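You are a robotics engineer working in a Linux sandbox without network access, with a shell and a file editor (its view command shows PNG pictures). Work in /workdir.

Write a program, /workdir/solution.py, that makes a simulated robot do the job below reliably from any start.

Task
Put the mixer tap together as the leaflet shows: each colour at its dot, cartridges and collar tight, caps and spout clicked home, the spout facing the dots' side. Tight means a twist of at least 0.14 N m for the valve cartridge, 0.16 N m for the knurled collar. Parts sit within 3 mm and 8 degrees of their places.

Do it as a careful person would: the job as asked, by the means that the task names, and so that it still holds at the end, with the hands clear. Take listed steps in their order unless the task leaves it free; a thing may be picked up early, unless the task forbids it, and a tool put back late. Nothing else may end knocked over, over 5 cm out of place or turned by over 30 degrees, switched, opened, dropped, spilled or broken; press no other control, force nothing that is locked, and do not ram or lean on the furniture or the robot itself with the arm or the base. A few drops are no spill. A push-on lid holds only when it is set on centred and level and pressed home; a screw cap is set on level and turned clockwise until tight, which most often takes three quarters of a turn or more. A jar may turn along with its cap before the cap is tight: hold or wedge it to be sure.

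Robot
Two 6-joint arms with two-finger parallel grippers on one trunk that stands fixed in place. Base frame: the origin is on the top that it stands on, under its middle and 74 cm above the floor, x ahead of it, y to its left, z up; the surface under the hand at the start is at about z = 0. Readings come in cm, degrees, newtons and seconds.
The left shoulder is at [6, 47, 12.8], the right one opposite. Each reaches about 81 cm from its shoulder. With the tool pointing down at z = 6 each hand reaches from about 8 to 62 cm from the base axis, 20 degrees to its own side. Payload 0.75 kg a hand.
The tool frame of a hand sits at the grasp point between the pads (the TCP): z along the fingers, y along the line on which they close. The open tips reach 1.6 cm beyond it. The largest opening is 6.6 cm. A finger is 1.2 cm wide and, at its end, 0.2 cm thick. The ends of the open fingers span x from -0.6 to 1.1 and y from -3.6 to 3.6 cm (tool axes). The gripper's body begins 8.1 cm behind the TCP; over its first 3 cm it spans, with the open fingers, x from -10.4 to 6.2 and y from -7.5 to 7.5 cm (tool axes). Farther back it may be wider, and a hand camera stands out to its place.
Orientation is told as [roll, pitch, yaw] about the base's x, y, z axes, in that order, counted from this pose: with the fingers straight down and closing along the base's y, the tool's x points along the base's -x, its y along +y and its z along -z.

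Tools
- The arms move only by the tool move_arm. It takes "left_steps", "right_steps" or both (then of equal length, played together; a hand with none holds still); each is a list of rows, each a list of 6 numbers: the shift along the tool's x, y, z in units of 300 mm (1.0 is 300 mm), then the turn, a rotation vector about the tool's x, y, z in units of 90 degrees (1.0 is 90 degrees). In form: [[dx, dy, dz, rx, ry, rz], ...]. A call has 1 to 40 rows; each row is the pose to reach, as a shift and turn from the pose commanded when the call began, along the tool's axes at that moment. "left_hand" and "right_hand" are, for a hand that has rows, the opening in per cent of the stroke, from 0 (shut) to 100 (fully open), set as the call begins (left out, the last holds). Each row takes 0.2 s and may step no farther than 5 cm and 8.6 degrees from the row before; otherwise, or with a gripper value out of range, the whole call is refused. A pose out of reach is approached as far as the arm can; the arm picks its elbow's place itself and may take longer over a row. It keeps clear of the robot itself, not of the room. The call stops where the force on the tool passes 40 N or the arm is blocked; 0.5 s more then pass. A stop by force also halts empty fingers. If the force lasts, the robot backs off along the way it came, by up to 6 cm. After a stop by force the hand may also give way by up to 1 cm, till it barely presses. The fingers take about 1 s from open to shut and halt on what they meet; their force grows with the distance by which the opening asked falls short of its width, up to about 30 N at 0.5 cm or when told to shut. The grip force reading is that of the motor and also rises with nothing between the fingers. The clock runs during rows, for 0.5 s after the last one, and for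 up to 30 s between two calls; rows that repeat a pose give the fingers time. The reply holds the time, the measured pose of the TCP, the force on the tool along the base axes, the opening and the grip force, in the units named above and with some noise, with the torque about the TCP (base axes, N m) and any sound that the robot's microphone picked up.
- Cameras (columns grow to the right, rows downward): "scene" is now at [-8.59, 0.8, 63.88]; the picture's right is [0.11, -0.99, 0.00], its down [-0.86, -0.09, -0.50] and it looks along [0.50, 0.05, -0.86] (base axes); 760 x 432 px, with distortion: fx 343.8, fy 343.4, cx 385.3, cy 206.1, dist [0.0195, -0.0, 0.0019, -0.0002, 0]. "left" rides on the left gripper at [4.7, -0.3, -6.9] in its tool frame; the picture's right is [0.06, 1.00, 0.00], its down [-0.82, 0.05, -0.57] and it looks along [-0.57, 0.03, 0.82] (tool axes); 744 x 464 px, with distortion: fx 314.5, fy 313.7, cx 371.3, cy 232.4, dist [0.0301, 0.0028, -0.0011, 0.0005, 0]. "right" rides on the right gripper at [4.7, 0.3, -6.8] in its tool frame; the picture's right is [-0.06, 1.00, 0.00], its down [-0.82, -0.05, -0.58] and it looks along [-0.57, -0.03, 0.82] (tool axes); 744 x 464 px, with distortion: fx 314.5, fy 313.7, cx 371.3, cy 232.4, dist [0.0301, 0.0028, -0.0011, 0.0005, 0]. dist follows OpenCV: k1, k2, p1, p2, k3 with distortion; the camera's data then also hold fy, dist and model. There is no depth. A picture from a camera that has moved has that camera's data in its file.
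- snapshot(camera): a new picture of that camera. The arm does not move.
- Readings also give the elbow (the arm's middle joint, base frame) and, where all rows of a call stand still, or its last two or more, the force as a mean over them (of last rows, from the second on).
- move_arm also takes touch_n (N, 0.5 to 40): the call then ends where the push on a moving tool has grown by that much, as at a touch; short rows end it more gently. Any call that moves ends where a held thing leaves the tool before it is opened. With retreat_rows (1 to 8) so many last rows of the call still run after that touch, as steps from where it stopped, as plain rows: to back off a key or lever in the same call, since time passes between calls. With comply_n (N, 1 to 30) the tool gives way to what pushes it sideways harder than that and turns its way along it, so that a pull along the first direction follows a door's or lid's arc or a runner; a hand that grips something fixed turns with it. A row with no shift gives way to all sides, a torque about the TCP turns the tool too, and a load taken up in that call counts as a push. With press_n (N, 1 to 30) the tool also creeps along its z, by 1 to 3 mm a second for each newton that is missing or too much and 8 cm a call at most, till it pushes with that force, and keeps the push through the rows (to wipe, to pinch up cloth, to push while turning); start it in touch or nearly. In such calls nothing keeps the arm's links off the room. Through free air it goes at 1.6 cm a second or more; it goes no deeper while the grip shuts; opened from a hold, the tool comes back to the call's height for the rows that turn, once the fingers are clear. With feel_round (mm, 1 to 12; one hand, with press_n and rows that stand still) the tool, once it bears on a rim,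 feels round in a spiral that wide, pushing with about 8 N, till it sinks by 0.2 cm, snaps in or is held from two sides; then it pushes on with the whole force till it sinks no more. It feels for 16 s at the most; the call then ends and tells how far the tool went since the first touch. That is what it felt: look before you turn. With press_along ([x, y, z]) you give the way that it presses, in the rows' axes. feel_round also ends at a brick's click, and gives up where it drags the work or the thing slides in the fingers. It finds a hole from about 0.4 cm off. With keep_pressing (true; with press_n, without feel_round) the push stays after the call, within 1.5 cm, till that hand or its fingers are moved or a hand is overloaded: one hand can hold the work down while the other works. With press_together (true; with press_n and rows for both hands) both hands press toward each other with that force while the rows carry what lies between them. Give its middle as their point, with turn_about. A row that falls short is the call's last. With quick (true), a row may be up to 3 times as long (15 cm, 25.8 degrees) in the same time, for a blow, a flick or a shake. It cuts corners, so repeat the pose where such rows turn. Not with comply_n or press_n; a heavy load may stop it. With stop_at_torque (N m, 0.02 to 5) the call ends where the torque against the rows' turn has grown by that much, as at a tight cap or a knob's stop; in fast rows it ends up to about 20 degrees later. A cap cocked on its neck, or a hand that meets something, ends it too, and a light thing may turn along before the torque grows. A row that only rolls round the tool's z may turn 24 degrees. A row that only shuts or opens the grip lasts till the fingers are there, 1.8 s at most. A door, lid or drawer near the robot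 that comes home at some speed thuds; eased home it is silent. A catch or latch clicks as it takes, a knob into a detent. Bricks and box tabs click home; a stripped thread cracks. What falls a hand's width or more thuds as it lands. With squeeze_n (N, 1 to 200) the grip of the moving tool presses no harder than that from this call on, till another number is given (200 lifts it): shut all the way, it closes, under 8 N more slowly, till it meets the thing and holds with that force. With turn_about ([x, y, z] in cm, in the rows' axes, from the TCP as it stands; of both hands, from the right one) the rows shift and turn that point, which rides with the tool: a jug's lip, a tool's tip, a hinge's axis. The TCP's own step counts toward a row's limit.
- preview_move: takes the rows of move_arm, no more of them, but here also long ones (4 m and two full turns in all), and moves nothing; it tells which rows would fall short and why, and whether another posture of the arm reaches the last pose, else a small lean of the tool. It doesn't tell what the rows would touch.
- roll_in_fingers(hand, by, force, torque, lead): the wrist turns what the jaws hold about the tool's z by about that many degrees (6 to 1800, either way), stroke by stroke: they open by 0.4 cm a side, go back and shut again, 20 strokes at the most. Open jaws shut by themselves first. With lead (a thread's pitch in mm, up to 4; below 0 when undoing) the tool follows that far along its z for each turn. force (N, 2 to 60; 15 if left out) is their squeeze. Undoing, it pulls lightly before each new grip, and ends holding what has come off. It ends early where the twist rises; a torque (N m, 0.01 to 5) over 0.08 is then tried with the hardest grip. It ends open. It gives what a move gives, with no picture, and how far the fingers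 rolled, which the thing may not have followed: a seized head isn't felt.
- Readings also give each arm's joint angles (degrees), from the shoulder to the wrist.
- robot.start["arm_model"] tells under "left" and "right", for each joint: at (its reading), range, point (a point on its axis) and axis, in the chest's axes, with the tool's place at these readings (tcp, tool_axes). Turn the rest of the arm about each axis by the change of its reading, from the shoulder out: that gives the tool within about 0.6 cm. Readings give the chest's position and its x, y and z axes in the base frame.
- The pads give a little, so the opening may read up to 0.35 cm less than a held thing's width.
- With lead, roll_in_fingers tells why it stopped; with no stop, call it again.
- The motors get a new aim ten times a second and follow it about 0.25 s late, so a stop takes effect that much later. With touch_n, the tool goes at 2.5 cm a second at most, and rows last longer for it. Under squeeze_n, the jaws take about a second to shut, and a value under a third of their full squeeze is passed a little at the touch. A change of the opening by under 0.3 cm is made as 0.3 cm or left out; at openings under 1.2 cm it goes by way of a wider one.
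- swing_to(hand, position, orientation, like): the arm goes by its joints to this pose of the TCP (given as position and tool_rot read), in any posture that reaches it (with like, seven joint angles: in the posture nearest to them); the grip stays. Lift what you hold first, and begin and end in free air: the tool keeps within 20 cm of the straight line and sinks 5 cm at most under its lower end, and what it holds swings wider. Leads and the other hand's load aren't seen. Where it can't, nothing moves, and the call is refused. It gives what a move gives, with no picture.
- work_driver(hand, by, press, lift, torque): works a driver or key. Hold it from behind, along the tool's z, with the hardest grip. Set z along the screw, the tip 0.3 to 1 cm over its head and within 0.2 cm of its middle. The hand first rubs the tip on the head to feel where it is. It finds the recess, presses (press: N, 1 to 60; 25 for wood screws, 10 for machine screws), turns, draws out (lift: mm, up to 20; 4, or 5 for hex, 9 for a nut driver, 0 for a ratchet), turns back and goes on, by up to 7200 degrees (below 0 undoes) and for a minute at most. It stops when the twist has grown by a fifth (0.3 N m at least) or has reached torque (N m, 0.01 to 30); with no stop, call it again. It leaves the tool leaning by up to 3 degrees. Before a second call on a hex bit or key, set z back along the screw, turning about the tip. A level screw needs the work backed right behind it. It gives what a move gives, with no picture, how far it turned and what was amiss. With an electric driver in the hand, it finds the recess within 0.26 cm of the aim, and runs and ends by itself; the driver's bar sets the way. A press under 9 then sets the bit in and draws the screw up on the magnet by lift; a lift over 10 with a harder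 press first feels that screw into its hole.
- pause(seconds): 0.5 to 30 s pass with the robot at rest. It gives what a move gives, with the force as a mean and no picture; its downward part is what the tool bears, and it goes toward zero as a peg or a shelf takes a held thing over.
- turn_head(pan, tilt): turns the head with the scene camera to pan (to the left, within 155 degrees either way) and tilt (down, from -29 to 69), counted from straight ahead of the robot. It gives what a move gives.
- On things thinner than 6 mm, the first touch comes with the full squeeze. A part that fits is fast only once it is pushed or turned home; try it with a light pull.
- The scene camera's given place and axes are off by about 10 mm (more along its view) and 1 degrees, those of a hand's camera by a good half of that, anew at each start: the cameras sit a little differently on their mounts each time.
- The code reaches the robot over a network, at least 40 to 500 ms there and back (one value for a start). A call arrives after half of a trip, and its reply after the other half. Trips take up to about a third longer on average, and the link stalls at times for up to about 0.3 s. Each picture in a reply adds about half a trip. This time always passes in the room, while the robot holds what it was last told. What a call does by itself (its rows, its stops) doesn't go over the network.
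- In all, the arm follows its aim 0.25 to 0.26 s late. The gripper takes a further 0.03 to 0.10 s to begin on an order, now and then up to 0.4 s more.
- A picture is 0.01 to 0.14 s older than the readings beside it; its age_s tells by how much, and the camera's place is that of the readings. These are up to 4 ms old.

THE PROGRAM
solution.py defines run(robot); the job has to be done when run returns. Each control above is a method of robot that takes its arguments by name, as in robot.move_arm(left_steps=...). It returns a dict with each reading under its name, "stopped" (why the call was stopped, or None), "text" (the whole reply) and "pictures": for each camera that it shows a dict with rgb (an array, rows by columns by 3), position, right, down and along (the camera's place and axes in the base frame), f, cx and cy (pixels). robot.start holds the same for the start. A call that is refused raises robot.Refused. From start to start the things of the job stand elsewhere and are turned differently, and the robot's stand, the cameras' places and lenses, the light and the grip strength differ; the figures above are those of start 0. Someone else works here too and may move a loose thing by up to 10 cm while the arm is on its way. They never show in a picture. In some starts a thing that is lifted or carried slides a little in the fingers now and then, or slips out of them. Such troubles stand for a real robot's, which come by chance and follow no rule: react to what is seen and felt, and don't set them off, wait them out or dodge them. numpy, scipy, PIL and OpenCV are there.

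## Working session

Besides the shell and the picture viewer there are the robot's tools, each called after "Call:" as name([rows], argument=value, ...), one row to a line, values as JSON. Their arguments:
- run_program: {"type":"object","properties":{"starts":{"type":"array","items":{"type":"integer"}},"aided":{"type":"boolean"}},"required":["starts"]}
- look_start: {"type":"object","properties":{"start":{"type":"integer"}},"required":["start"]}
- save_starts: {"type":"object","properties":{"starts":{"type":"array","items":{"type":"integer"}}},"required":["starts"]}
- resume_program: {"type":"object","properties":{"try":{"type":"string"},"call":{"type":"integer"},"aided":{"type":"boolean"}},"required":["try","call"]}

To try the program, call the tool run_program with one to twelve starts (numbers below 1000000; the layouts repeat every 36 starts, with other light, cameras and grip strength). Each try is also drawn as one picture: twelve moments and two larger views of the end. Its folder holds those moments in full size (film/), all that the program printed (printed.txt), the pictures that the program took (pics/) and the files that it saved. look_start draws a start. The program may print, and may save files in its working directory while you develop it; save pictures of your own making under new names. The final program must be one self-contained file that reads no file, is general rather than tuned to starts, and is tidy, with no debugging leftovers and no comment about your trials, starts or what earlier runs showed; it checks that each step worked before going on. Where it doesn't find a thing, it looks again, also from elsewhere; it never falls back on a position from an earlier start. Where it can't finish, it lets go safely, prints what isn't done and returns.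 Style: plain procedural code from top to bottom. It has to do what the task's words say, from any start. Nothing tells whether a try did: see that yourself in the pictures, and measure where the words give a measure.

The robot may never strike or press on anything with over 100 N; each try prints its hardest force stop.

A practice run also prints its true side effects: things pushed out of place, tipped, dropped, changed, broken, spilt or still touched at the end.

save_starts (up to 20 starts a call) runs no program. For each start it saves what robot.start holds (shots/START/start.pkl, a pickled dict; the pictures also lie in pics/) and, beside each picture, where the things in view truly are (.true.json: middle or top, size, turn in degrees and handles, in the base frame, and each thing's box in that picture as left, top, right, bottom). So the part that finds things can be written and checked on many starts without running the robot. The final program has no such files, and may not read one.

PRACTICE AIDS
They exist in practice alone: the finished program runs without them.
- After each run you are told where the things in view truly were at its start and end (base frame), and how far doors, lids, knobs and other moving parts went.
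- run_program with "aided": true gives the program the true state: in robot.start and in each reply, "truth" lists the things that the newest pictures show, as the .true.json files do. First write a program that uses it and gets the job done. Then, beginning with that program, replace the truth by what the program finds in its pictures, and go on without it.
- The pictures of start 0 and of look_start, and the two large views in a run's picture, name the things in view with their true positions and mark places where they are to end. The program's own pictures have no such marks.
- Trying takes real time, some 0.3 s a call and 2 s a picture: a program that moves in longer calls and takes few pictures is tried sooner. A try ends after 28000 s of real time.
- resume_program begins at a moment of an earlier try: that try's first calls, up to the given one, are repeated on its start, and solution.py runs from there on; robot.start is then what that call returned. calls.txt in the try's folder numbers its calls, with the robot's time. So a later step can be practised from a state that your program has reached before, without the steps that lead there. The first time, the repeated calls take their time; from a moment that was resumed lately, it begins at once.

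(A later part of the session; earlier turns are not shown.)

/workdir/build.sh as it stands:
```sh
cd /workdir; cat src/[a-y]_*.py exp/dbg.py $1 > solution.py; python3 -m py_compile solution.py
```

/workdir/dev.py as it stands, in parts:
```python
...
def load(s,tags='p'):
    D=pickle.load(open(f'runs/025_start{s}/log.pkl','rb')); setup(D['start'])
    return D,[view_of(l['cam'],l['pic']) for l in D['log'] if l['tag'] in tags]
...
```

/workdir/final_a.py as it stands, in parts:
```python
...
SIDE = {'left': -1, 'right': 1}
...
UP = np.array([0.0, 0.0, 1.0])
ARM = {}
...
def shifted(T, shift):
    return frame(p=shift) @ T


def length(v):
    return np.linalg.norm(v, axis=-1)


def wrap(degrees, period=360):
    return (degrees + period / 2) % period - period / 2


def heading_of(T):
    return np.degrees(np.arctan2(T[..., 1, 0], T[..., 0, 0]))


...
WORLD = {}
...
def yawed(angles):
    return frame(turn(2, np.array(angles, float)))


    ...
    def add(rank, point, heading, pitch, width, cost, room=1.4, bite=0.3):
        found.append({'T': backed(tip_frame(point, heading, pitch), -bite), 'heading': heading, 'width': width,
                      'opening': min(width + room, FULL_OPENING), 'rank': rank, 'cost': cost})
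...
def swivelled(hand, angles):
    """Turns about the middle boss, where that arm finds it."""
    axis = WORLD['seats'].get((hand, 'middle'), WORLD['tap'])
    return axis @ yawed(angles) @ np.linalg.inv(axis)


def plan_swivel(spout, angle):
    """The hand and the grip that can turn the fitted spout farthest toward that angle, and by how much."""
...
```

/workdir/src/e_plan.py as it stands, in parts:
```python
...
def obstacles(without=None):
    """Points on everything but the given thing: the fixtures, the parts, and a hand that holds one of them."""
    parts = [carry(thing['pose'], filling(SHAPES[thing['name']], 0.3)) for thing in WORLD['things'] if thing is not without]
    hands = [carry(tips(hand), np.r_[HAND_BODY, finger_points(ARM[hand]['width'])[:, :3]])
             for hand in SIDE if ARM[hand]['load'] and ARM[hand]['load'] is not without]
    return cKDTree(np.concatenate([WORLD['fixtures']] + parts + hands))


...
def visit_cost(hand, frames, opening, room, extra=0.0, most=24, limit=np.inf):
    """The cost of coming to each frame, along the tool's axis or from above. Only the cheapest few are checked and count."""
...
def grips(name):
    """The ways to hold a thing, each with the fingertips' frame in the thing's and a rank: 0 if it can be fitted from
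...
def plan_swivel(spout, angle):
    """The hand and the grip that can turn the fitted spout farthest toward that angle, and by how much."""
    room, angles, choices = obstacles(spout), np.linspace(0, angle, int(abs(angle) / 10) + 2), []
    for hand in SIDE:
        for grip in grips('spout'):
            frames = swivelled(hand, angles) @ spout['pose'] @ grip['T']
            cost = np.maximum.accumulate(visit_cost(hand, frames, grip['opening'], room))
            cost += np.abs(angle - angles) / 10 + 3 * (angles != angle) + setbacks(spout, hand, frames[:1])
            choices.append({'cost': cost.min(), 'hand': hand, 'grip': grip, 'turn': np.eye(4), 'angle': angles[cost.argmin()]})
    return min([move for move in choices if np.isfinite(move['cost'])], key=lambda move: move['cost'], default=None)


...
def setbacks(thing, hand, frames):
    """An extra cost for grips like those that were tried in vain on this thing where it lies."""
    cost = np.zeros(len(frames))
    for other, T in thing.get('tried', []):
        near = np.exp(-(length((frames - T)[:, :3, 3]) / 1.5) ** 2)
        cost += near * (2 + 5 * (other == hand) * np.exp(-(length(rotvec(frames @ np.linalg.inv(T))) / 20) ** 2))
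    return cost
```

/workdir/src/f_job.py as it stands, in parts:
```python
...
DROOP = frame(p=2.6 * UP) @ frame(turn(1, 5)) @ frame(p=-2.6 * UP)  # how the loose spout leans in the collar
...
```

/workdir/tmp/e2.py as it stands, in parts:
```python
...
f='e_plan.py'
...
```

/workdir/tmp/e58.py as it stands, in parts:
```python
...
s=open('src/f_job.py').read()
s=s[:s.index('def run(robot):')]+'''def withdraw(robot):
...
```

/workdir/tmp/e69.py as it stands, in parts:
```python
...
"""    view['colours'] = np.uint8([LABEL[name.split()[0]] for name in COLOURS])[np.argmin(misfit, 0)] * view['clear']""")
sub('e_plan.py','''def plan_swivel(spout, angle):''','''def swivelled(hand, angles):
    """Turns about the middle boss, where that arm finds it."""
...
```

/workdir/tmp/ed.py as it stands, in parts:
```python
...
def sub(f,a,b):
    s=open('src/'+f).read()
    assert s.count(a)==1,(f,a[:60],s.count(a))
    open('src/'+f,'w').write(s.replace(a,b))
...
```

Call:
run_program(starts=[32,33,34,35,150,151,152,153,154,155])

```text
start 32: the program ran to its end; ended at 2057 s after 1011 calls; force stops 0; side effects: none; picture: runs/071_start32/film.png
truly, at the start (base frame, cm): seat seal middle [50.5, 10.0, 0.4], turned 164.0 degrees; base ring middle [22.9, 49.5, 0.4], turned 75.0 degrees; valve shroud middle [42.7, 18.7, 1.7], turned 62.0 degrees; cross handle middle [27.9, 37.7, 0.8], turned 51.0 degrees; seat seal middle [6.7, -4.6, 0.4], turned -69.0 degrees; base ring middle [19.5, 19.0, 0.4], turned 10.0 degrees; valve shroud middle [9.8, 14.0, 1.7], turned 71.0 degrees; cross handle middle [25.3, -5.3, 0.8], turned 132.0 degrees; flow strainer middle [48.9, 25.7, 0.4], turned 73.0 degrees; spout bush middle [29.3, -17.8, 0.7], turned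 -21.0 degrees; spout seal middle [45.3, 11.4, 0.4], turned 98.0 degrees; valve cartridge middle [32.4, 29.6, 2.9], turned -73.0 degrees; index cap middle [42.5, 2.5, 0.6], turned -132.0 degrees; valve cartridge middle [46.8, 44.8, 1.3], turned 157.0 degrees; index cap middle [8.6, 35.7, 0.6], turned -161.0 degrees; knurled collar middle [40.0, 49.8, 0.9], turned 157.0 degrees
truly, at the end (base frame, cm): base ring middle [34.6, 15.5, 4.8], turned 31.0 degrees; valve shroud middle [34.5, 15.6, 6.9], turned 53.0 degrees; cross handle middle [34.5, 15.5, 9.4], turned -90.0 degrees; base ring middle [34.5, 0.5, 4.8], turned 30.0 degrees; valve shroud middle [34.5, 0.5, 6.9], turned -118.0 degrees; cross handle middle [34.5, 0.5, 9.4], turned -180.0 degrees; flow strainer middle [48.9, 25.7, 0.4], turned 73.0 degrees; spout bush middle [29.3, -17.8, 0.7], turned -21.0 degrees; spout seal middle [45.3, 11.4, 0.4], turned 98.0 degrees; index cap middle [34.5, 15.5, 10.9], turned 114.0 degrees; index cap middle [8.6, 35.7, 0.6], turned -161.0 degrees; knurled collar middle [40.0, 49.8, 0.9], turned 157.0 degrees; tap spout middle [45.0, -18.5, 7.7], turned 0.0 degrees
Not done: blue cap at the blue boss; strainer at the middle boss; bush at the middle boss; spout seal at the middle boss; collar at the middle boss; spout at the middle boss

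start 33: the program ran to its end; ended at 2959 s after 1401 calls; force stops 0; side effects: none; picture: runs/071_start33/film.png
truly, at the start (base frame, cm): seat seal middle [24.2, 32.9, 0.4], turned -79.0 degrees; base ring middle [54.7, 20.5, 0.4], turned -110.0 degrees; valve shroud middle [13.0, 21.5, 1.7], turned -36.0 degrees; cross handle middle [-0.1, 28.9, 0.8], turned 144.0 degrees; seat seal middle [32.2, -11.1, 0.4], turned 39.0 degrees; base ring middle [19.0, -19.9, 0.4], turned -30.0 degrees; valve shroud middle [11.6, -17.1, 1.7], turned 80.0 degrees; cross handle middle [-2.3, -31.9, 0.8], turned 8.0 degrees; flow strainer middle [7.1, 4.2, 0.4], turned 40.0 degrees; spout bush middle [33.2, 0.2, 0.7], turned -43.0 degrees; spout seal middle [22.3, 18.3, 0.4], turned 74.0 degrees; valve cartridge middle [34.9, 15.8, 1.3], turned -113.0 degrees; index cap middle [19.7, -37.0, 0.6], turned 111.0 degrees; valve cartridge middle [33.9, 40.0, 1.4], turned 41.0 degrees; index cap middle [11.4, -3.5, 0.6], turned -121.0 degrees; knurled collar middle [26.0, 26.1, 0.9], turned 114.0 degrees
truly, at the end (base frame, cm): base ring middle [24.6, 5.5, 4.8], turned 63.0 degrees; valve shroud middle [24.6, 5.5, 6.9], turned -51.0 degrees; cross handle middle [24.5, 5.5, 9.4], turned 91.0 degrees; base ring middle [24.6, -9.4, 4.8], turned -15.0 degrees; valve shroud middle [24.6, -9.4, 6.9], turned 141.0 degrees; cross handle middle [24.5, -9.4, 9.4], turned -180.0 degrees; spout seal middle [24.5, -2.0, 7.0], turned 83.0 degrees; index cap middle [24.5, 5.5, 10.9], turned -27.0 degrees; index cap middle [24.5, -9.5, 10.9], turned -76.0 degrees; knurled collar middle [24.5, -2.0, 7.1], turned 62.0 degrees; tap spout middle [20.4, -2.1, 13.2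], turned -88.0 degrees

start 34: the program ran to its end; ended at 2350 s after 1246 calls; force stops 0; side effects: none; picture: runs/071_start34/film.png
truly, at the start (base frame, cm): seat seal middle [9.1, 23.0, 0.4], turned 124.0 degrees; base ring middle [30.4, 24.5, 0.4], turned 152.0 degrees; valve shroud middle [14.7, 7.1, 1.7], turned -94.0 degrees; cross handle middle [25.1, 33.8, 0.8], turned -24.0 degrees; seat seal middle [22.8, 7.1, 0.4], turned -159.0 degrees; base ring middle [33.1, -22.4, 0.4], turned 43.0 degrees; valve shroud middle [21.5, -5.3, 1.7], turned -95.0 degrees; cross handle middle [9.3, -32.2, 0.8], turned -8.0 degrees; flow strainer middle [37.7, 38.3, 0.4], turned -77.0 degrees; spout bush middle [42.9, -10.1, 0.7], turned -129.0 degrees; spout seal middle [16.4, 18.9, 0.4], turned -15.0 degrees; valve cartridge middle [48.6, 22.7, 1.4], turned -117.0 degrees; index cap middle [19.4, -24.5, 0.6], turned 159.0 degrees; valve cartridge middle [53.7, 37.0, 1.4], turned 159.0 degrees; index cap middle [21.2, 20.5, 0.6], turned 108.0 degrees; knurled collar middle [41.9, 45.6, 0.9], turned -57.0 degrees
truly, at the end (base frame, cm): base ring middle [34.5, 10.5, 4.8], turned 151.0 degrees; valve shroud middle [34.5, 10.4, 6.9], turned -140.0 degrees; cross handle middle [34.5, 10.5, 9.4], turned 0.0 degrees; base ring middle [34.5, -4.5, 4.8], turned 42.0 degrees; valve shroud middle [34.4, -4.5, 6.9], turned -123.0 degrees; cross handle middle [34.5, -4.5, 9.4], turned 0.0 degrees; index cap middle [34.5, 10.5, 10.9], turned 178.0 degrees; index cap middle [34.5, -4.5, 10.9], turned 92.0 degrees; knurled collar middle [34.5, 3.0, 7.1], turned -104.0 degrees; tap spout middle [30.4, 3.1, 13.2], turned -91.0 degrees

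start 35: the program ran to its end; ended at 2098 s after 1176 calls; force stops 0; side effects: none; picture: runs/071_start35/film.png
truly, at the start (base frame, cm): seat seal middle [6.0, 24.3, 0.4], turned 122.0 degrees; base ring middle [32.4, 34.1, 0.4], turned 111.0 degrees; valve shroud middle [43.1, 5.9, 1.7], turned 42.0 degrees; cross handle middle [16.8, 8.9, 0.8], turned -176.0 degrees; seat seal middle [24.3, 5.9, 0.4], turned 12.0 degrees; base ring middle [30.1, -15.2, 0.4], turned -78.0 degrees; valve shroud middle [22.8, -27.9, 1.7], turned -69.0 degrees; cross handle middle [10.5, -18.1, 0.8], turned -142.0 degrees; flow strainer middle [35.8, 19.6, 0.4], turned 70.0 degrees; spout bush middle [42.9, 11.8, 0.7], turned 103.0 degrees; spout seal middle [38.7, 29.7, 0.4], turned -115.0 degrees; valve cartridge middle [47.0, 17.2, 2.9], turned -121.0 degrees; index cap middle [22.2, -8.6, 0.6], turned -178.0 degrees; valve cartridge middle [27.9, 23.4, 1.4], turned -66.0 degrees; index cap middle [23.0, 32.6, 0.6], turned 66.0 degrees; knurled collar middle [34.4, 47.6, 0.9], turned 141.0 degrees
truly, at the end (base frame, cm): base ring middle [34.5, 10.6, 4.8], turned 82.0 degrees; valve shroud middle [34.5, 10.6, 6.9], turned -1.0 degrees; cross handle middle [34.5, 10.5, 9.4], turned -180.0 degrees; base ring middle [34.6, -4.4, 4.8], turned -60.0 degrees; valve shroud middle [34.6, -4.5, 6.9], turned -68.0 degrees; cross handle middle [34.5, -4.5, 9.4], turned -89.0 degrees; index cap middle [34.5, 10.5, 10.9], turned -133.0 degrees; index cap middle [34.5, -4.5, 11.0], turned 35.0 degrees; knurled collar middle [34.5, 3.0, 7.1], turned 76.0 degrees; tap spout middle [30.4, 3.1, 13.2], turned -92.0 degrees

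start 150: the program ran to its end; ended at 2199 s after 1213 calls; force stops 0; side effects: none; picture: runs/071_start150/film.png
truly, at the start (base frame, cm): seat seal middle [14.9, 4.5, 0.4], turned -93.0 degrees; base ring middle [21.8, 41.6, 0.4], turned -54.0 degrees; valve shroud middle [51.1, 42.6, 1.7], turned -102.0 degrees; cross handle middle [36.7, 47.2, 0.8], turned -89.0 degrees; seat seal middle [11.2, -8.2, 0.4], turned -156.0 degrees; base ring middle [54.4, -29.6, 0.4], turned -170.0 degrees; valve shroud middle [46.7, -8.0, 1.7], turned -141.0 degrees; cross handle middle [10.3, -29.6, 0.8], turned -75.0 degrees; flow strainer middle [23.5, 19.9, 0.4], turned -87.0 degrees; spout bush middle [44.2, 15.8, 0.7], turned 31.0 degrees; spout seal middle [20.4, 26.1, 0.4], turned -137.0 degrees; valve cartridge middle [36.9, 24.1, 1.4], turned 22.0 degrees; index cap middle [26.9, -17.8, 0.6], turned -58.0 degrees; valve cartridge middle [50.0, 34.0, 1.4], turned 49.0 degrees; index cap middle [29.3, 30.0, 0.6], turned -9.0 degrees; knurled collar middle [37.7, 36.3, 0.9], turned -76.0 degrees
truly, at the end (base frame, cm): base ring middle [34.6, 10.5, 4.8], turned -89.0 degrees; valve shroud middle [34.4, 10.6, 6.9], turned -148.0 degrees; cross handle middle [34.5, 10.5, 9.4], turned -90.0 degrees; base ring middle [34.5, -4.4, 4.8], turned -111.0 degrees; valve shroud middle [34.5, -4.6, 6.9], turned -142.0 degrees; cross handle middle [34.5, -4.5, 9.4], turned -90.0 degrees; index cap middle [34.5, 10.5, 10.9], turned 48.0 degrees; index cap middle [34.5, -4.5, 10.9], turned -117.0 degrees; knurled collar middle [34.5, 3.0, 7.1], turned 164.0 degrees; tap spout middle [30.4, 3.1, 13.2], turned -91.0 degrees

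start 151: the program ran to its end; ended at 2269 s after 1269 calls; force stops 0; side effects: none; picture: runs/071_start151/film.png
truly, at the start (base frame, cm): seat seal middle [34.9, 44.3, 0.4], turned -148.0 degrees; base ring middle [40.9, 2.0, 0.4], turned 34.0 degrees; valve shroud middle [3.6, 32.3, 1.7], turned 130.0 degrees; cross handle middle [13.4, 14.9, 0.8], turned -162.0 degrees; seat seal middle [41.1, -5.5, 0.4], turned 161.0 degrees; base ring middle [0.0, -16.7, 0.4], turned -168.0 degrees; valve shroud middle [41.9, -13.0, 1.7], turned 160.0 degrees; cross handle middle [3.9, -32.1, 0.8], turned 172.0 degrees; flow strainer middle [14.3, 5.6, 0.4], turned 45.0 degrees; spout bush middle [26.7, -20.8, 0.7], turned 119.0 degrees; spout seal middle [16.1, -13.3, 0.4], turned -54.0 degrees; valve cartridge middle [44.2, 9.9, 1.4], turned -91.0 degrees; index cap middle [25.8, -29.5, 0.6], turned 38.0 degrees; valve cartridge middle [44.5, 31.3, 1.3], turned 52.0 degrees; index cap middle [9.4, 22.8, 0.6], turned -55.0 degrees; knurled collar middle [26.9, 25.7, 0.9], turned -68.0 degrees
truly, at the end (base frame, cm): base ring middle [29.5, 5.4, 4.8], turned 49.0 degrees; valve shroud middle [29.6, 5.5, 6.9], turned 129.0 degrees; cross handle middle [29.5, 5.5, 9.4], turned -180.0 degrees; base ring middle [29.6, -9.5, 4.8], turned 170.0 degrees; valve shroud middle [29.6, -9.5, 6.9], turned 159.0 degrees; cross handle middle [29.5, -9.5, 9.4], turned -180.0 degrees; spout seal middle [29.5, -2.0, 7.0], turned -120.0 degrees; index cap middle [29.5, 5.5, 10.9], turned -112.0 degrees; index cap middle [29.5, -9.5, 10.9], turned 20.0 degrees; knurled collar middle [29.5, -2.0, 7.1], turned 120.0 degrees; tap spout middle [25.4, -2.0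, 13.2], turned -90.0 degrees

start 152: the program ran to its end; ended at 2581 s after 1482 calls; force stops 0; side effects: none; picture: runs/071_start152/film.png
truly, at the start (base frame, cm): seat seal middle [19.2, 11.8, 0.4], turned -80.0 degrees; base ring middle [60.5, 34.6, 0.4], turned 81.0 degrees; valve shroud middle [46.9, 7.8, 1.7], turned 132.0 degrees; cross handle middle [19.1, 39.5, 0.8], turned -159.0 degrees; seat seal middle [43.0, -9.2, 0.4], turned 136.0 degrees; base ring middle [18.7, -35.0, 0.4], turned 112.0 degrees; valve shroud middle [24.5, -22.0, 1.7], turned -116.0 degrees; cross handle middle [21.1, -8.4, 0.8], turned -23.0 degrees; flow strainer middle [44.5, 1.1, 0.4], turned -56.0 degrees; spout bush middle [13.7, -19.5, 0.7], turned 123.0 degrees; spout seal middle [11.6, 21.1, 0.4], turned 117.0 degrees; valve cartridge middle [49.0, 18.3, 1.4], turned -118.0 degrees; index cap middle [35.0, -17.1, 0.6], turned 115.0 degrees; valve cartridge middle [49.4, 27.9, 1.4], turned -140.0 degrees; index cap middle [21.9, 22.8, 0.6], turned -110.0 degrees; knurled collar middle [30.3, 24.6, 0.9], turned 96.0 degrees
truly, at the end (base frame, cm): base ring middle [34.5, 10.5, 4.8], turned 82.0 degrees; valve shroud middle [34.5, 10.4, 6.9], turned -96.0 degrees; cross handle middle [34.5, 10.5, 9.4], turned -90.0 degrees; base ring middle [34.5, -4.6, 4.8], turned 119.0 degrees; valve shroud middle [34.5, -4.5, 6.9], turned -125.0 degrees; cross handle middle [34.6, -4.5, 9.4], turned 1.0 degrees; spout seal middle [34.6, 3.1, 7.0], turned -144.0 degrees; index cap middle [34.5, 10.5, 10.9], turned -153.0 degrees; index cap middle [34.5, -4.5, 10.9], turned -179.0 degrees; knurled collar middle [34.5, 3.0, 7.1], turned 1.0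 degrees; tap spout middle [30.4, 1.0, 13.0], turned -64.0 degrees
Not done: spout at the middle boss

start 153: the program ran to its end; ended at 2228 s after 1281 calls; force stops 0; side effects: none; picture: runs/071_start153/film.png
truly, at the start (base frame, cm): seat seal middle [29.3, 44.8, 0.4], turned 54.0 degrees; base ring middle [6.8, 12.9, 0.4], turned 96.0 degrees; valve shroud middle [24.2, 25.2, 1.7], turned -104.0 degrees; cross handle middle [37.2, 21.6, 0.8], turned -60.0 degrees; seat seal middle [25.1, -18.8, 0.4], turned -74.0 degrees; base ring middle [44.7, -10.5, 0.4], turned -144.0 degrees; valve shroud middle [23.1, -1.2, 1.7], turned -109.0 degrees; cross handle middle [23.2, -11.5, 0.8], turned 65.0 degrees; flow strainer middle [39.8, 28.5, 0.4], turned 98.0 degrees; spout bush middle [52.3, -21.6, 0.7], turned -45.0 degrees; spout seal middle [24.6, 17.2, 0.4], turned -100.0 degrees; valve cartridge middle [43.6, 12.3, 1.4], turned -48.0 degrees; index cap middle [11.6, -12.5, 0.6], turned 91.0 degrees; valve cartridge middle [53.3, 30.4, 1.4], turned 97.0 degrees; index cap middle [20.5, 15.3, 0.6], turned -92.0 degrees; knurled collar middle [28.1, 36.5, 0.9], turned -55.0 degrees
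truly, at the end (base frame, cm): base ring middle [34.5, 10.4, 4.8], turned 53.0 degrees; valve shroud middle [34.4, 10.5, 6.9], turned -90.0 degrees; cross handle middle [34.5, 10.5, 9.4], turned -90.0 degrees; base ring middle [34.5, -4.5, 4.8], turned -146.0 degrees; valve shroud middle [34.4, -4.5, 6.9], turned -140.0 degrees; cross handle middle [34.5, -4.5, 9.4], turned 0.0 degrees; index cap middle [34.5, 10.5, 10.9], turned 74.0 degrees; index cap middle [34.5, -4.5, 10.9], turned -61.0 degrees; knurled collar middle [34.5, 3.0, 7.1], turned -127.0 degrees; tap spout middle [30.4, 3.0, 13.2], turned -90.0 degrees

start 154: the program ran to its end; ended at 2277 s after 1262 calls; force stops 0; side effects: none; picture: runs/071_start154/film.png
truly, at the start (base frame, cm): seat seal middle [44.0, 4.6, 0.4], turned -106.0 degrees; base ring middle [25.4, 16.5, 0.4], turned 70.0 degrees; valve shroud middle [10.2, 9.0, 1.7], turned 98.0 degrees; cross handle middle [22.8, 34.8, 0.8], turned 157.0 degrees; seat seal middle [17.1, -11.9, 0.4], turned -167.0 degrees; base ring middle [21.9, -5.9, 0.4], turned -67.0 degrees; valve shroud middle [37.5, -14.5, 1.7], turned -76.0 degrees; cross handle middle [33.5, -24.7, 0.8], turned -93.0 degrees; flow strainer middle [48.5, 2.4, 0.4], turned 149.0 degrees; spout bush middle [21.5, -16.9, 0.7], turned -99.0 degrees; spout seal middle [31.2, 50.8, 0.4], turned 162.0 degrees; valve cartridge middle [48.7, 27.8, 1.4], turned -110.0 degrees; index cap middle [15.7, -18.6, 0.6], turned 78.0 degrees; valve cartridge middle [48.2, 42.1, 1.4], turned -58.0 degrees; index cap middle [19.7, 24.2, 0.6], turned -169.0 degrees; knurled collar middle [38.7, 39.9, 0.9], turned 106.0 degrees
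truly, at the end (base frame, cm): base ring middle [34.6, 10.5, 4.8], turned 85.0 degrees; valve shroud middle [34.4, 10.5, 6.9], turned 54.0 degrees; cross handle middle [34.5, 10.5, 9.4], turned 180.0 degrees; base ring middle [34.5, -4.5, 4.8], turned -88.0 degrees; valve shroud middle [34.5, -4.6, 6.9], turned -33.0 degrees; cross handle middle [34.5, -4.5, 9.4], turned 179.0 degrees; index cap middle [34.5, 10.5, 10.9], turned 122.0 degrees; index cap middle [34.5, -4.5, 10.9], turned -170.0 degrees; knurled collar middle [34.5, 3.0, 7.1], turned 48.0 degrees; tap spout middle [30.4, 3.2, 13.2], turned -93.0 degrees

start 155: the program ran to its end; ended at 2713 s after 1374 calls; force stops 0; side effects: none; picture: runs/071_start155/film.png
truly, at the start (base frame, cm): seat seal middle [18.0, 13.8, 0.4], turned 168.0 degrees; base ring middle [20.4, 45.8, 0.4], turned -176.0 degrees; valve shroud middle [49.3, 15.9, 1.7], turned 160.0 degrees; cross handle middle [10.9, 26.6, 0.8], turned -100.0 degrees; seat seal middle [38.8, -16.4, 0.4], turned -142.0 degrees; base ring middle [24.7, -9.2, 0.4], turned -149.0 degrees; valve shroud middle [17.2, -10.5, 1.7], turned 113.0 degrees; cross handle middle [37.0, -34.7, 0.8], turned -7.0 degrees; flow strainer middle [18.9, -3.0, 0.4], turned -92.0 degrees; spout bush middle [32.6, -24.5, 0.7], turned -134.0 degrees; spout seal middle [37.9, 34.1, 0.4], turned 150.0 degrees; valve cartridge middle [41.0, 13.8, 1.4], turned -119.0 degrees; index cap middle [24.4, -19.8, 0.6], turned -109.0 degrees; valve cartridge middle [50.7, 23.0, 1.4], turned -95.0 degrees; index cap middle [28.0, 20.6, 0.6], turned 144.0 degrees; knurled collar middle [36.5, 28.1, 0.9], turned -1.0 degrees
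truly, at the end (base frame, cm): base ring middle [34.5, 10.5, 4.8], turned 139.0 degrees; valve shroud middle [34.4, 10.5, 6.9], turned 180.0 degrees; cross handle middle [34.5, 10.5, 9.4], turned -90.0 degrees; base ring middle [34.6, -4.5, 4.8], turned -89.0 degrees; valve shroud middle [34.5, -4.6, 6.9], turned 37.0 degrees; cross handle middle [34.5, -4.5, 9.4], turned 90.0 degrees; index cap middle [34.5, 10.5, 10.9], turned -78.0 degrees; index cap middle [34.5, -4.5, 11.0], turned 86.0 degrees; knurled collar middle [34.5, 3.0, 7.1], turned -73.0 degrees; tap spout middle [30.4, 3.0, 13.2], turned -90.0 degrees
```

```bash
cd /workdir; ls runs/071_start152/pics/*.png | sed 's/.*\///' | sort -n | tail -12 | tr '\n' ' '; tail -75 runs/071_start152/calls.txt | awk '{printf "%s:%s:%s ", $1,$2,$4}'; echo; ls runs/071_start32/pics/*.png | sed 's/.*\///' | sort -n | tail -34 | tr '\n' ' '; cat runs/071_start152/pics/$(ls runs/071_start152/pics | grep json | sort -n | tail -1) | head -c 600
```

```text
1501_right.png 1503_right.png 1508_right.png 1513_right.png 1517_right.png 1519_right.png 1527_right.png 1532_right.png 1535_right.png 1537_right.png 1542_right.png 1548_right.png 1408:2487.1:snapshot 1409:2488.8:move_arm 1410:2489.6:move_arm 1411:2490.6:move_arm 1412:2493.5:move_arm 1413:2493.6:snapshot 1414:2494.9:move_arm 1415:2495.7:swing_to 1416:2497.1:move_arm 1417:2497.1:snapshot 1418:2500.1:move_arm 1419:2500.2:snapshot 1420:2502.4:move_arm 1421:2503.7:move_arm 1422:2505.5:move_arm 1423:2506.7:move_arm 1424:2506.7:snapshot 1425:2508.5:move_arm 1426:2509.3:move_arm 1427:2510.2:move_arm 1428:2513.2:move_arm 1429:2513.3:snapshot 1430:2514.6:move_arm 1431:2515.4:swing_to 1432:2516.8:move_arm 1433:2516.8:snapshot 1434:2519.7:move_arm 1435:2519.7:snapshot 1436:2521.7:move_arm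 1437:2523.0:move_arm 1438:2524.8:move_arm 1439:2526.0:move_arm 1440:2526.0:snapshot 1441:2527.8:move_arm 1442:2528.5:move_arm 1443:2529.5:move_arm 1444:2532.5:move_arm 1445:2532.5:snapshot 1446:2534.0:move_arm 1447:2534.8:swing_to 1448:2536.2:move_arm 1449:2536.3:snapshot 1450:2539.1:move_arm 1451:2539.1:snapshot 1452:2541.3:move_arm 1453:2542.7:move_arm 1454:2544.6:move_arm 1455:2545.9:move_arm 1456:2547.3:move_arm 1457:2548.6:move_arm 1458:2549.8:move_arm 1459:2549.9:snapshot 1460:2551.6:move_arm 1461:2552.4:move_arm 1462:2553.4:move_arm 1463:2556.3:move_arm 1464:2556.4:snapshot 1465:2557.9:move_arm 1466:2558.6:swing_to 1467:2558.7:snapshot 1468:2561.7:move_arm 1469:2561.8:snapshot 1470:2564.0:move_arm 1471:2565.3:move_arm 1472:2567.1:move_arm 1473:2568.1:move_arm 1474:2568.1:snapshot 1475:2569.9:move_arm 1476:2570.7:move_arm 1477:2571.6:move_arm 1478:2574.6:move_arm 1479:2574.7:snapshot 1480:2575.7:swing_to 1481:2576.5:swing_to 1482:2581.3:move_arm 
906_left.png 909_left.png 912_left.png 915_left.png 918_left.png 921_left.png 924_left.png 927_left.png 933_right.png 939_left.png 941_left.png 949_left.png 956_left.png 965_left.png 967_left.png 972_left.png 974_left.png 980_left.png 985_left.png 987_left.png 995_left.png 1003_left.png 1013_left.png 1015_left.png 1021_left.png 1023_left.png 1029_left.png 1036_left.png 1058_left.png 1061_left.png 1064_left.png 1067_left.png 1070_left.png 1073_left.png {"position": [22.57, -1.81, 28.64], "right": [-0.4319, 0.9005, -0.0496], "down": [0.3695, 0.2269, 0.9011], "along": [0.8227, 0.3709, -0.4308], "f": 314.5, "cx": 371.3, "cy": 232.4, "fy": 313.7, "dist": [0.0301, 0.0028, -0.0011, 0.0005, 0], "model": "radial", "age_s": 0.016}
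```

View /workdir/runs/071_start152/film.png

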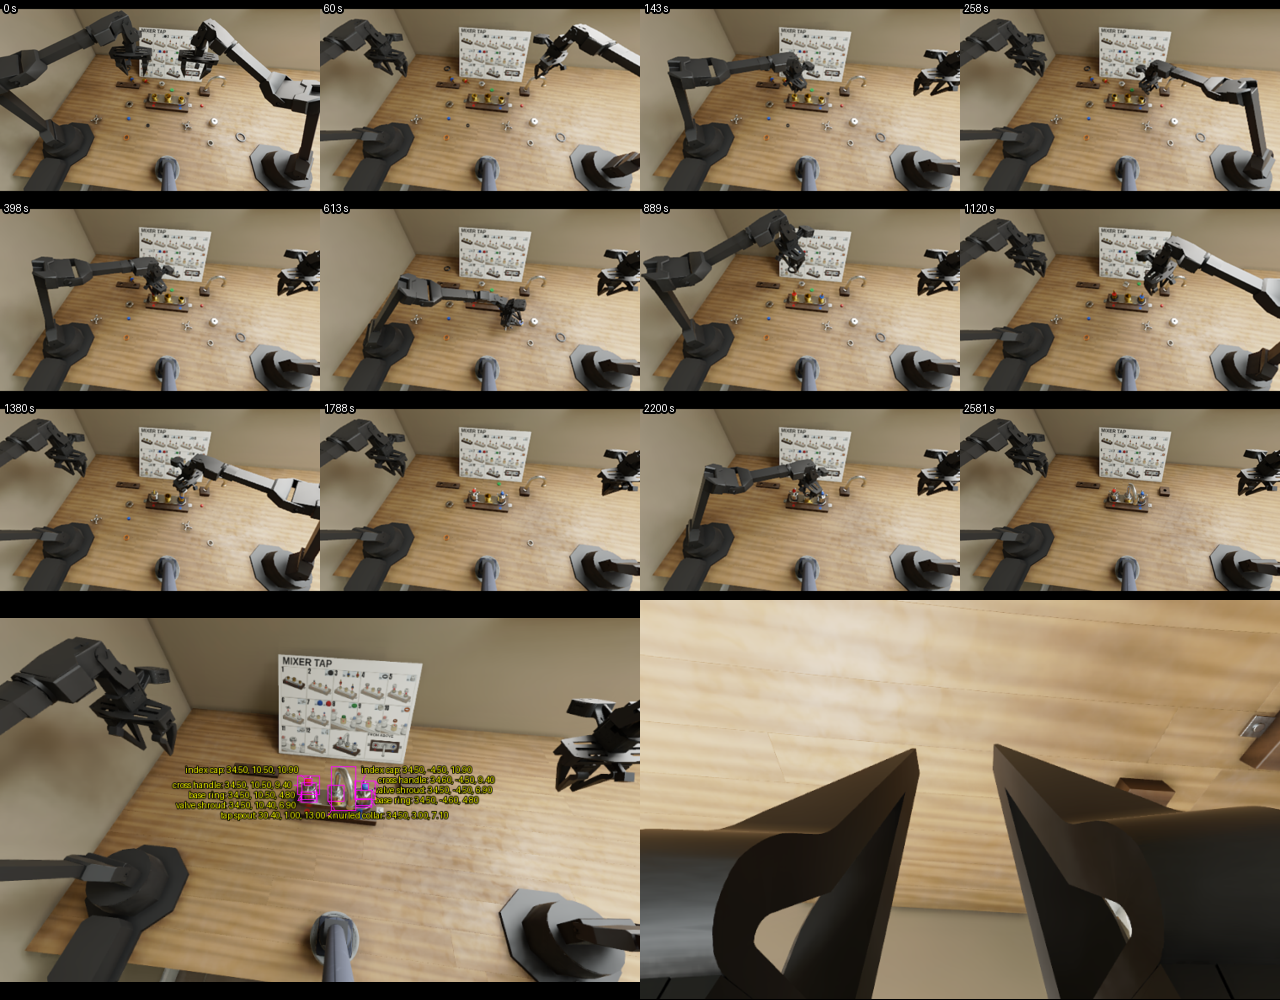

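```bash
cd /workdir; sh build.sh; cat > t75.py <<'E'
from lg import *
import time
seen=set()
for d in sorted(glob.glob('runs/06[0-6]_*')+glob.glob('runs/057_*'))[::-1]:
    if not os.path.exists(d+'/state16.pkl'): continue
    S=pickle.load(open(d+'/state16.pkl','rb')); ARM.clear(); ARM.update(S['arm']); WORLD.clear(); WORLD.update(S['world'])
    key=tuple(np.round((WORLD['tap'][:2,3]-[24.5,-2])/5).astype(int).tolist())
    if sum(k[0]==key for k in seen)>=(3 if key==(2,1) else 1): continue
    seen.add((key,d))
    sp=[t for t in WORLD['things'] if t['name']=='spout'][0]; sp['tried']=[]
    out=[]
    for a0 in eval(sys.argv[1]):
        sp['pose']=shifted(WORLD['tap']@yawed(180-a0),5.4*UP)@DROOP; s=[]
        for _ in range(6):
            ask=wrap(heading_of(WORLD['tap'])+180-heading_of(sp['pose']))
            m=plan_swivel(sp,ask)
            if m is None: s.append('NONE'); break
            s.append('%s%.0f(%.1f)'%(m['hand'][0],m['angle'],m['cost']))
            if m['angle']==ask or m['angle']==0: break
            sp['pose']=swivelled(m['hand'],m['angle'])@sp['pose']
        out.append('%d: '%a0+' '.join(s))
    print(d[5:],WORLD['tap'][:2,3].round(0),' | '.join(out),flush=True)
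E
time python3 t75.py "(-80,-50,-26,-15,0.5)"
```

```text
066_start175 [35. -2.] -80: r-80(0.4) | -50: r-50(0.5) | -26: r-26(0.5) | -15: r-15(0.5) | 0: r0(0.5)
066_start174 [35.  3.] -80: r-62(5.8) l-18(3.7) | -50: r-33(5.9) l-17(3.2) | -26: r-9(5.8) l-17(3.5) | -15: l-15(2.6) | 0: l0(0.4)
066_start173 [34.  3.] -80: r-62(5.9) l-18(3.2) | -50: r-33(5.9) l-17(2.8) | -26: r-9(5.9) l-17(3.1) | -15: l-15(2.3) | 0: l0(0.4)
066_start172 [30.  8.] -80: l-80(0.4) | -50: l-50(0.4) | -26: l-26(0.2) | -15: l-15(0.2) | 0: l0(0.1)
066_start169 [30. -2.] -80: r-80(1.0) | -50: r-50(1.0) | -26: r-26(1.0) | -15: r-15(1.0) | 0: r1(1.0)
066_start167 [24.  3.] -80: l-80(1.0) | -50: l-50(1.0) | -26: l-26(1.0) | -15: l-15(0.9) | 0: l0(0.5)
066_start165 [34. 23.] -80: l-80(0.4) | -50: l-50(0.2) | -26: l-26(0.1) | -15: l-15(0.1) | 0: l0(0.0)
066_start164 [34.  8.] -80: l-80(1.7) | -50: l-50(1.7) | -26: l-26(0.9) | -15: l-15(0.3) | 0: l0(0.1)
065_start14 [25. -2.] -80: r-80(1.2) | -50: r-50(1.2) | -26: r-26(1.2) | -15: r-15(1.2) | 0: r0(1.2)
065_start11 [34.  3.] -80: r-62(5.8) l-18(5.1) | -50: r-33(5.9) l-17(4.4) | -26: r-9(5.8) l-17(4.8) | -15: l-15(3.7) | 0: l0(0.7)
061_start149 [34. 13.] -80: l-80(0.4) | -50: l-50(0.3) | -26: l-26(0.2) | -15: l-15(0.1) | 0: l1(0.1)
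real	0m58.786s
user	0m58.512s
sys	0m0.221s
```

```bash
cd /workdir; python3 - <<'E'
import cv2,glob,numpy as np,json
fs=sorted(glob.glob('runs/071_start32/pics/*.png'),key=lambda f:int(f.split('/')[-1].split('_')[0]))[-6:]
ims=[cv2.resize(cv2.imread(f),(446,278)) for f in fs]
cv2.imwrite('tmp/m.png',np.vstack([np.hstack(ims[:3]),np.hstack(ims[3:])]))
E
tail -32 runs/071_start32/calls.txt | awk '{printf "%s:%s:%s ", $1,$2,$4}'; ls shots | tr '\n' ' '
```

```text
980:1986.9:move_arm 981:1989.2:move_arm 982:1991.0:move_arm 983:1992.2:move_arm 984:1993.3:move_arm 985:1994.5:move_arm 986:1995.7:move_arm 987:1996.8:move_arm 988:1997.9:move_arm 989:2000.3:move_arm 990:2008.0:swing_to 991:2014.8:move_arm 992:2016.6:move_arm 993:2016.9:snapshot 994:2018.1:swing_to 995:2020.5:move_arm 996:2020.8:snapshot 997:2022.1:swing_to 998:2024.5:move_arm 999:2024.8:snapshot 1000:2026.0:swing_to 1001:2029.0:move_arm 1002:2029.3:snapshot 1003:2030.5:swing_to 1004:2037.0:move_arm 1005:2037.2:snapshot 1006:2038.5:swing_to 1007:2041.3:move_arm 1008:2041.5:snapshot 1009:2052.0:swing_to 1010:2056.3:move_arm 1011:2057.2:swing_to 0 1 10 11 12 13 14 15 16 17 18 19 2 3 4 5 6 7 8 9 
```

View /workdir/tmp/m.png

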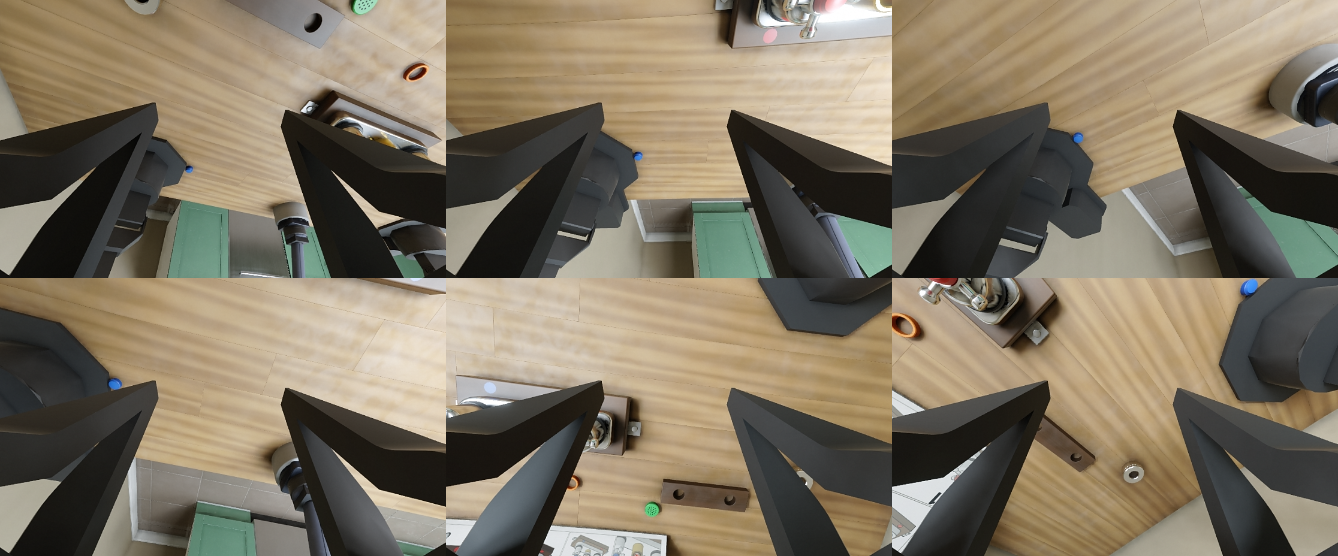

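```bash
cd /workdir; cat > tmp/e73.py <<'E'
from ed import *
sub('e_plan.py',"np.linspace(0, angle, int(abs(angle) / 10) + 2), []","np.linspace(0, angle, int(abs(angle) / 4.5) + 2), []")
sub('e_plan.py',"""            cost = np.maximum.accumulate(visit_cost(hand, frames, grip['opening'], room))
            cost += np.abs(angle - angles) / 10 + 3 * (angles != angle) + setbacks(spout, hand, frames[:1])
            choices.append({'cost': cost.min(), 'hand': hand, 'grip': grip, 'turn': np.eye(4), 'angle': angles[cost.argmin()]})
""","""            cost = np.maximum.accumulate(visit_cost(hand, frames, grip['opening'], room, most=len(frames)))[1:]
            cost += np.abs(angle - angles[1:]) / 10 + 3 * (angles[1:] != angle) + setbacks(spout, hand, frames[:1])
            choices.append({'cost': cost.min(), 'hand': hand, 'grip': grip, 'turn': np.eye(4), 'angle': angles[1 + cost.argmin()]})
""")
E
PYTHONPATH=tmp python3 tmp/e73.py; sh build.sh; cat > t76.py <<'E'
from lg import *
np.set_printoptions(precision=1,suppress=True,linewidth=200)
A=np.arange(-45,11,5); print(A)
for d in sorted(glob.glob('runs/06[0-6]_*')+glob.glob('runs/057_*')+glob.glob('runs/070_*'))[::-1]:
    if not os.path.exists(d+'/state16.pkl'): continue
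    S=pickle.load(open(d+'/state16.pkl','rb')); ARM.clear(); ARM.update(S['arm']); WORLD.clear(); WORLD.update(S['world'])
    if length(WORLD['tap'][:2,3]-[34.5,3])>2: continue
    sp=[t for t in WORLD['things'] if t['name']=='spout'][0]; room=obstacles(sp)
    P=shifted(WORLD['tap']@yawed(180-A),5.4*UP)@DROOP
    print(d[5:],*[np.min([visit_cost(h,P@g['T'],g['opening'],room) for g in grips('spout')],0) for h in SIDE],flush=True)
E
time python3 t76.py
```

```text
[-45 -40 -35 -30 -25 -20 -15 -10  -5   0   5  10]
070_start168 [ 1.9  2.9  5.1 11.3  inf  6.5  3.5  2.1  1.2  0.6  0.4  0.3] [0.2 0.3 0.4 0.4 0.6 0.9 1.6 2.8 5.  inf inf inf]
066_start174 [ 2.   3.1  5.4  inf 11.4  4.8  2.6  1.4  0.8  0.4  0.3  0.2] [0.2 0.3 0.3 0.4 0.5 0.8 1.5 2.6 4.7 9.6 inf inf]
066_start173 [1.8 2.5 4.1 7.7 8.5 4.2 2.3 1.3 0.7 0.4 0.3 0.2] [ 0.2  0.3  0.3  0.4  0.5  0.8  1.5  2.7  4.5 10.3  inf  inf]
065_start11 [ 1.9  2.9  5.  10.8  inf  6.9  3.7  2.2  1.2  0.7  0.4  0.3] [0.2 0.2 0.3 0.4 0.6 0.8 1.4 2.5 4.4 inf inf inf]
065_start10 [ 1.9  2.9  5.  10.9  inf  7.   3.9  2.4  1.3  0.8  0.5  0.3] [0.2 0.3 0.3 0.5 0.8 1.1 1.8 4.  7.  inf inf inf]
062_start9 [2.1 3.3 5.8 inf inf 6.1 3.3 1.9 1.1 0.6 0.4 0.3] [0.2 0.2 0.3 0.4 0.4 0.6 1.  1.8 3.1 5.6 inf inf]
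062_start8 [2.  3.1 5.6 inf inf 7.4 3.9 2.3 1.3 0.7 0.5 0.3] [0.2 0.3 0.5 0.7 0.9 1.4 3.1 4.9 inf inf inf inf]
062_start6 [2.3 3.7 6.8 inf inf 6.8 3.6 2.1 1.2 0.6 0.4 0.3] [0.2 0.2 0.3 0.4 0.4 0.5 0.9 1.6 3.1 5.8 inf inf]
062_start16 [2.  3.2 5.7 inf inf 7.7 4.  2.4 1.4 0.8 0.5 0.3] [0.2 0.2 0.3 0.4 0.4 0.5 0.9 1.6 3.  5.5 inf inf]
062_start11 [ 2.   3.   5.1 11.4  inf  6.1  3.4  2.   1.1  0.6  0.4  0.2] [0.2 0.3 0.4 0.4 0.6 0.9 1.6 2.8 7.2 inf inf inf]
062_start10 [ 1.9  2.9  5.1 11.   inf  7.7  4.1  2.4  1.4  0.8  0.5  0.3] [0.2 0.3 0.3 0.5 0.7 1.1 1.7 3.9 6.8 inf inf inf]
061_start147 [ 2.   3.   5.2 11.6  9.7  4.4  2.4  1.3  0.8  0.4  0.3  0.2] [0.2 0.3 0.4 0.4 0.6 0.9 1.6 2.7 4.9 inf inf inf]
061_start146 [ 1.8  2.5  4.2  8.2 10.1  4.8  2.7  1.6  0.8  0.5  0.3  0.2] [0.2 0.2 0.3 0.4 0.6 0.9 1.4 2.4 5.8 inf inf inf]
061_start144 [2.  3.  5.4 inf inf 6.6 3.6 2.2 1.2 0.7 0.4 0.3] [0.2 0.2 0.3 0.4 0.5 0.8 1.4 2.4 4.4 9.  inf inf]
061_start138 [2.  3.1 5.5 inf 9.6 4.4 2.4 1.3 0.7 0.4 0.3 0.2] [0.2 0.3 0.3 0.4 0.5 0.8 1.5 2.7 4.8 inf inf inf]
061_start127 [1.6 2.2 3.6 6.6 inf 5.  2.9 1.6 0.9 0.5 0.3 0.2] [0.2 0.3 0.4 0.4 0.6 0.9 1.6 2.7 6.8 inf inf inf]
057_start132 [ 1.9  3.   5.2 11.5  inf  6.6  3.6  2.1  1.2  0.6  0.4  0.3] [0.2 0.3 0.4 0.4 0.6 0.9 1.5 2.6 4.7 inf inf inf]
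057_start126 [ 1.8  2.6  4.4  9.  10.3  4.6  2.5  1.4  0.7  0.4  0.3  0.2] [0.2 0.3 0.4 0.5 0.7 1.1 1.7 2.9 7.1 inf inf inf]
real	0m19.095s
user	0m19.165s
sys	0m0.112s
```

```bash
cd /workdir; sed -i 's|cost += np.abs(angle - angles\[1:\]) / 10 +|cost += np.abs(angle - angles[1:]) / 4 +|' src/e_plan.py; sh build.sh; time python3 t75.py "(-80,-26,-20,60)"; grep -l "" runs/*_start4/notes.txt runs/*_start40/notes.txt runs/*_start148/notes.txt runs/*_start76/notes.txt runs/*_start112/notes.txt 2>/dev/null; ls runs | grep -E "_start(4|40|76|112|148|32|68)$"; python3 - <<'E'
import json,glob,numpy as np
for d in sorted(glob.glob('/workdir/shots/*'),key=lambda d:int(d.split('/')[-1])):
    T={}
    for f in glob.glob(d+'/pics/*.true.json'):
        j=json.load(open(f))
        for t in (j if isinstance(j,list) else j.get('things',[])):
            p=t.get('middle') or t.get('top')
            if p: T[(t['name'],round(p[0]),round(p[1]))]=p
    for k,p in T.items():
        for s in (47,-47):
            r=np.hypot(p[0]-6,p[1]-s)
            if r<16: print(d[-2:],k[0],p,'%.1f'%r)
E
```

```text
066_start175 [35. -2.] -80: r-80(0.4) | -26: r-26(0.5) | -20: r-20(0.5) | 60: l60(5.2)
066_start174 [35.  3.] -80: r-67(8.1) l-13(2.2) | -26: r-13(8.1) l-13(2.1) | -20: l-20(4.8) | 60: l60(0.4)
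066_start173 [34.  3.] -80: r-67(8.2) l-13(1.9) | -26: r-13(8.2) l-13(1.8) | -20: l-20(4.2) | 60: l60(0.4)
066_start172 [30.  8.] -80: l-80(0.4) | -26: l-26(0.2) | -20: l-20(0.2) | 60: l60(0.1)
066_start169 [30. -2.] -80: r-80(1.0) | -26: r-26(1.0) | -20: r-20(1.0) | 60: l51(8.3) r9(2.2)
066_start167 [24.  3.] -80: l-80(1.0) | -26: l-26(1.0) | -20: l-20(1.0) | 60: l60(0.5)
066_start165 [34. 23.] -80: l-80(0.4) | -26: l-26(0.1) | -20: l-20(0.1) | 60: l60(0.0)
066_start164 [34.  8.] -80: l-80(1.7) | -26: l-26(0.9) | -20: l-20(0.4) | 60: l60(0.1)
065_start14 [25. -2.] -80: r-80(1.2) | -26: r-26(1.2) | -20: r-20(1.2) | 60: r60(2.3)
065_start11 [34.  3.] -80: r-71(8.0) l-9(2.0) | -26: r-13(8.0) l-13(3.0) | -20: l-20(6.9) | 60: l60(0.6)
061_start149 [34. 13.] -80: l-80(0.4) | -26: l-26(0.2) | -20: l-20(0.1) | 60: l60(0.1)
runs/031_start4/notes.txt
runs/032_start4/notes.txt
runs/035_start4/notes.txt
runs/043_start4/notes.txt
runs/044_start4/notes.txt
runs/052_start4/notes.txt
runs/055_start4/notes.txt
008_start4
031_start4
032_start4
035_start4
043_start4
044_start4
052_start4
055_start4
071_start32
real	1m32.693s
user	1m32.695s
sys	0m0.160s
```

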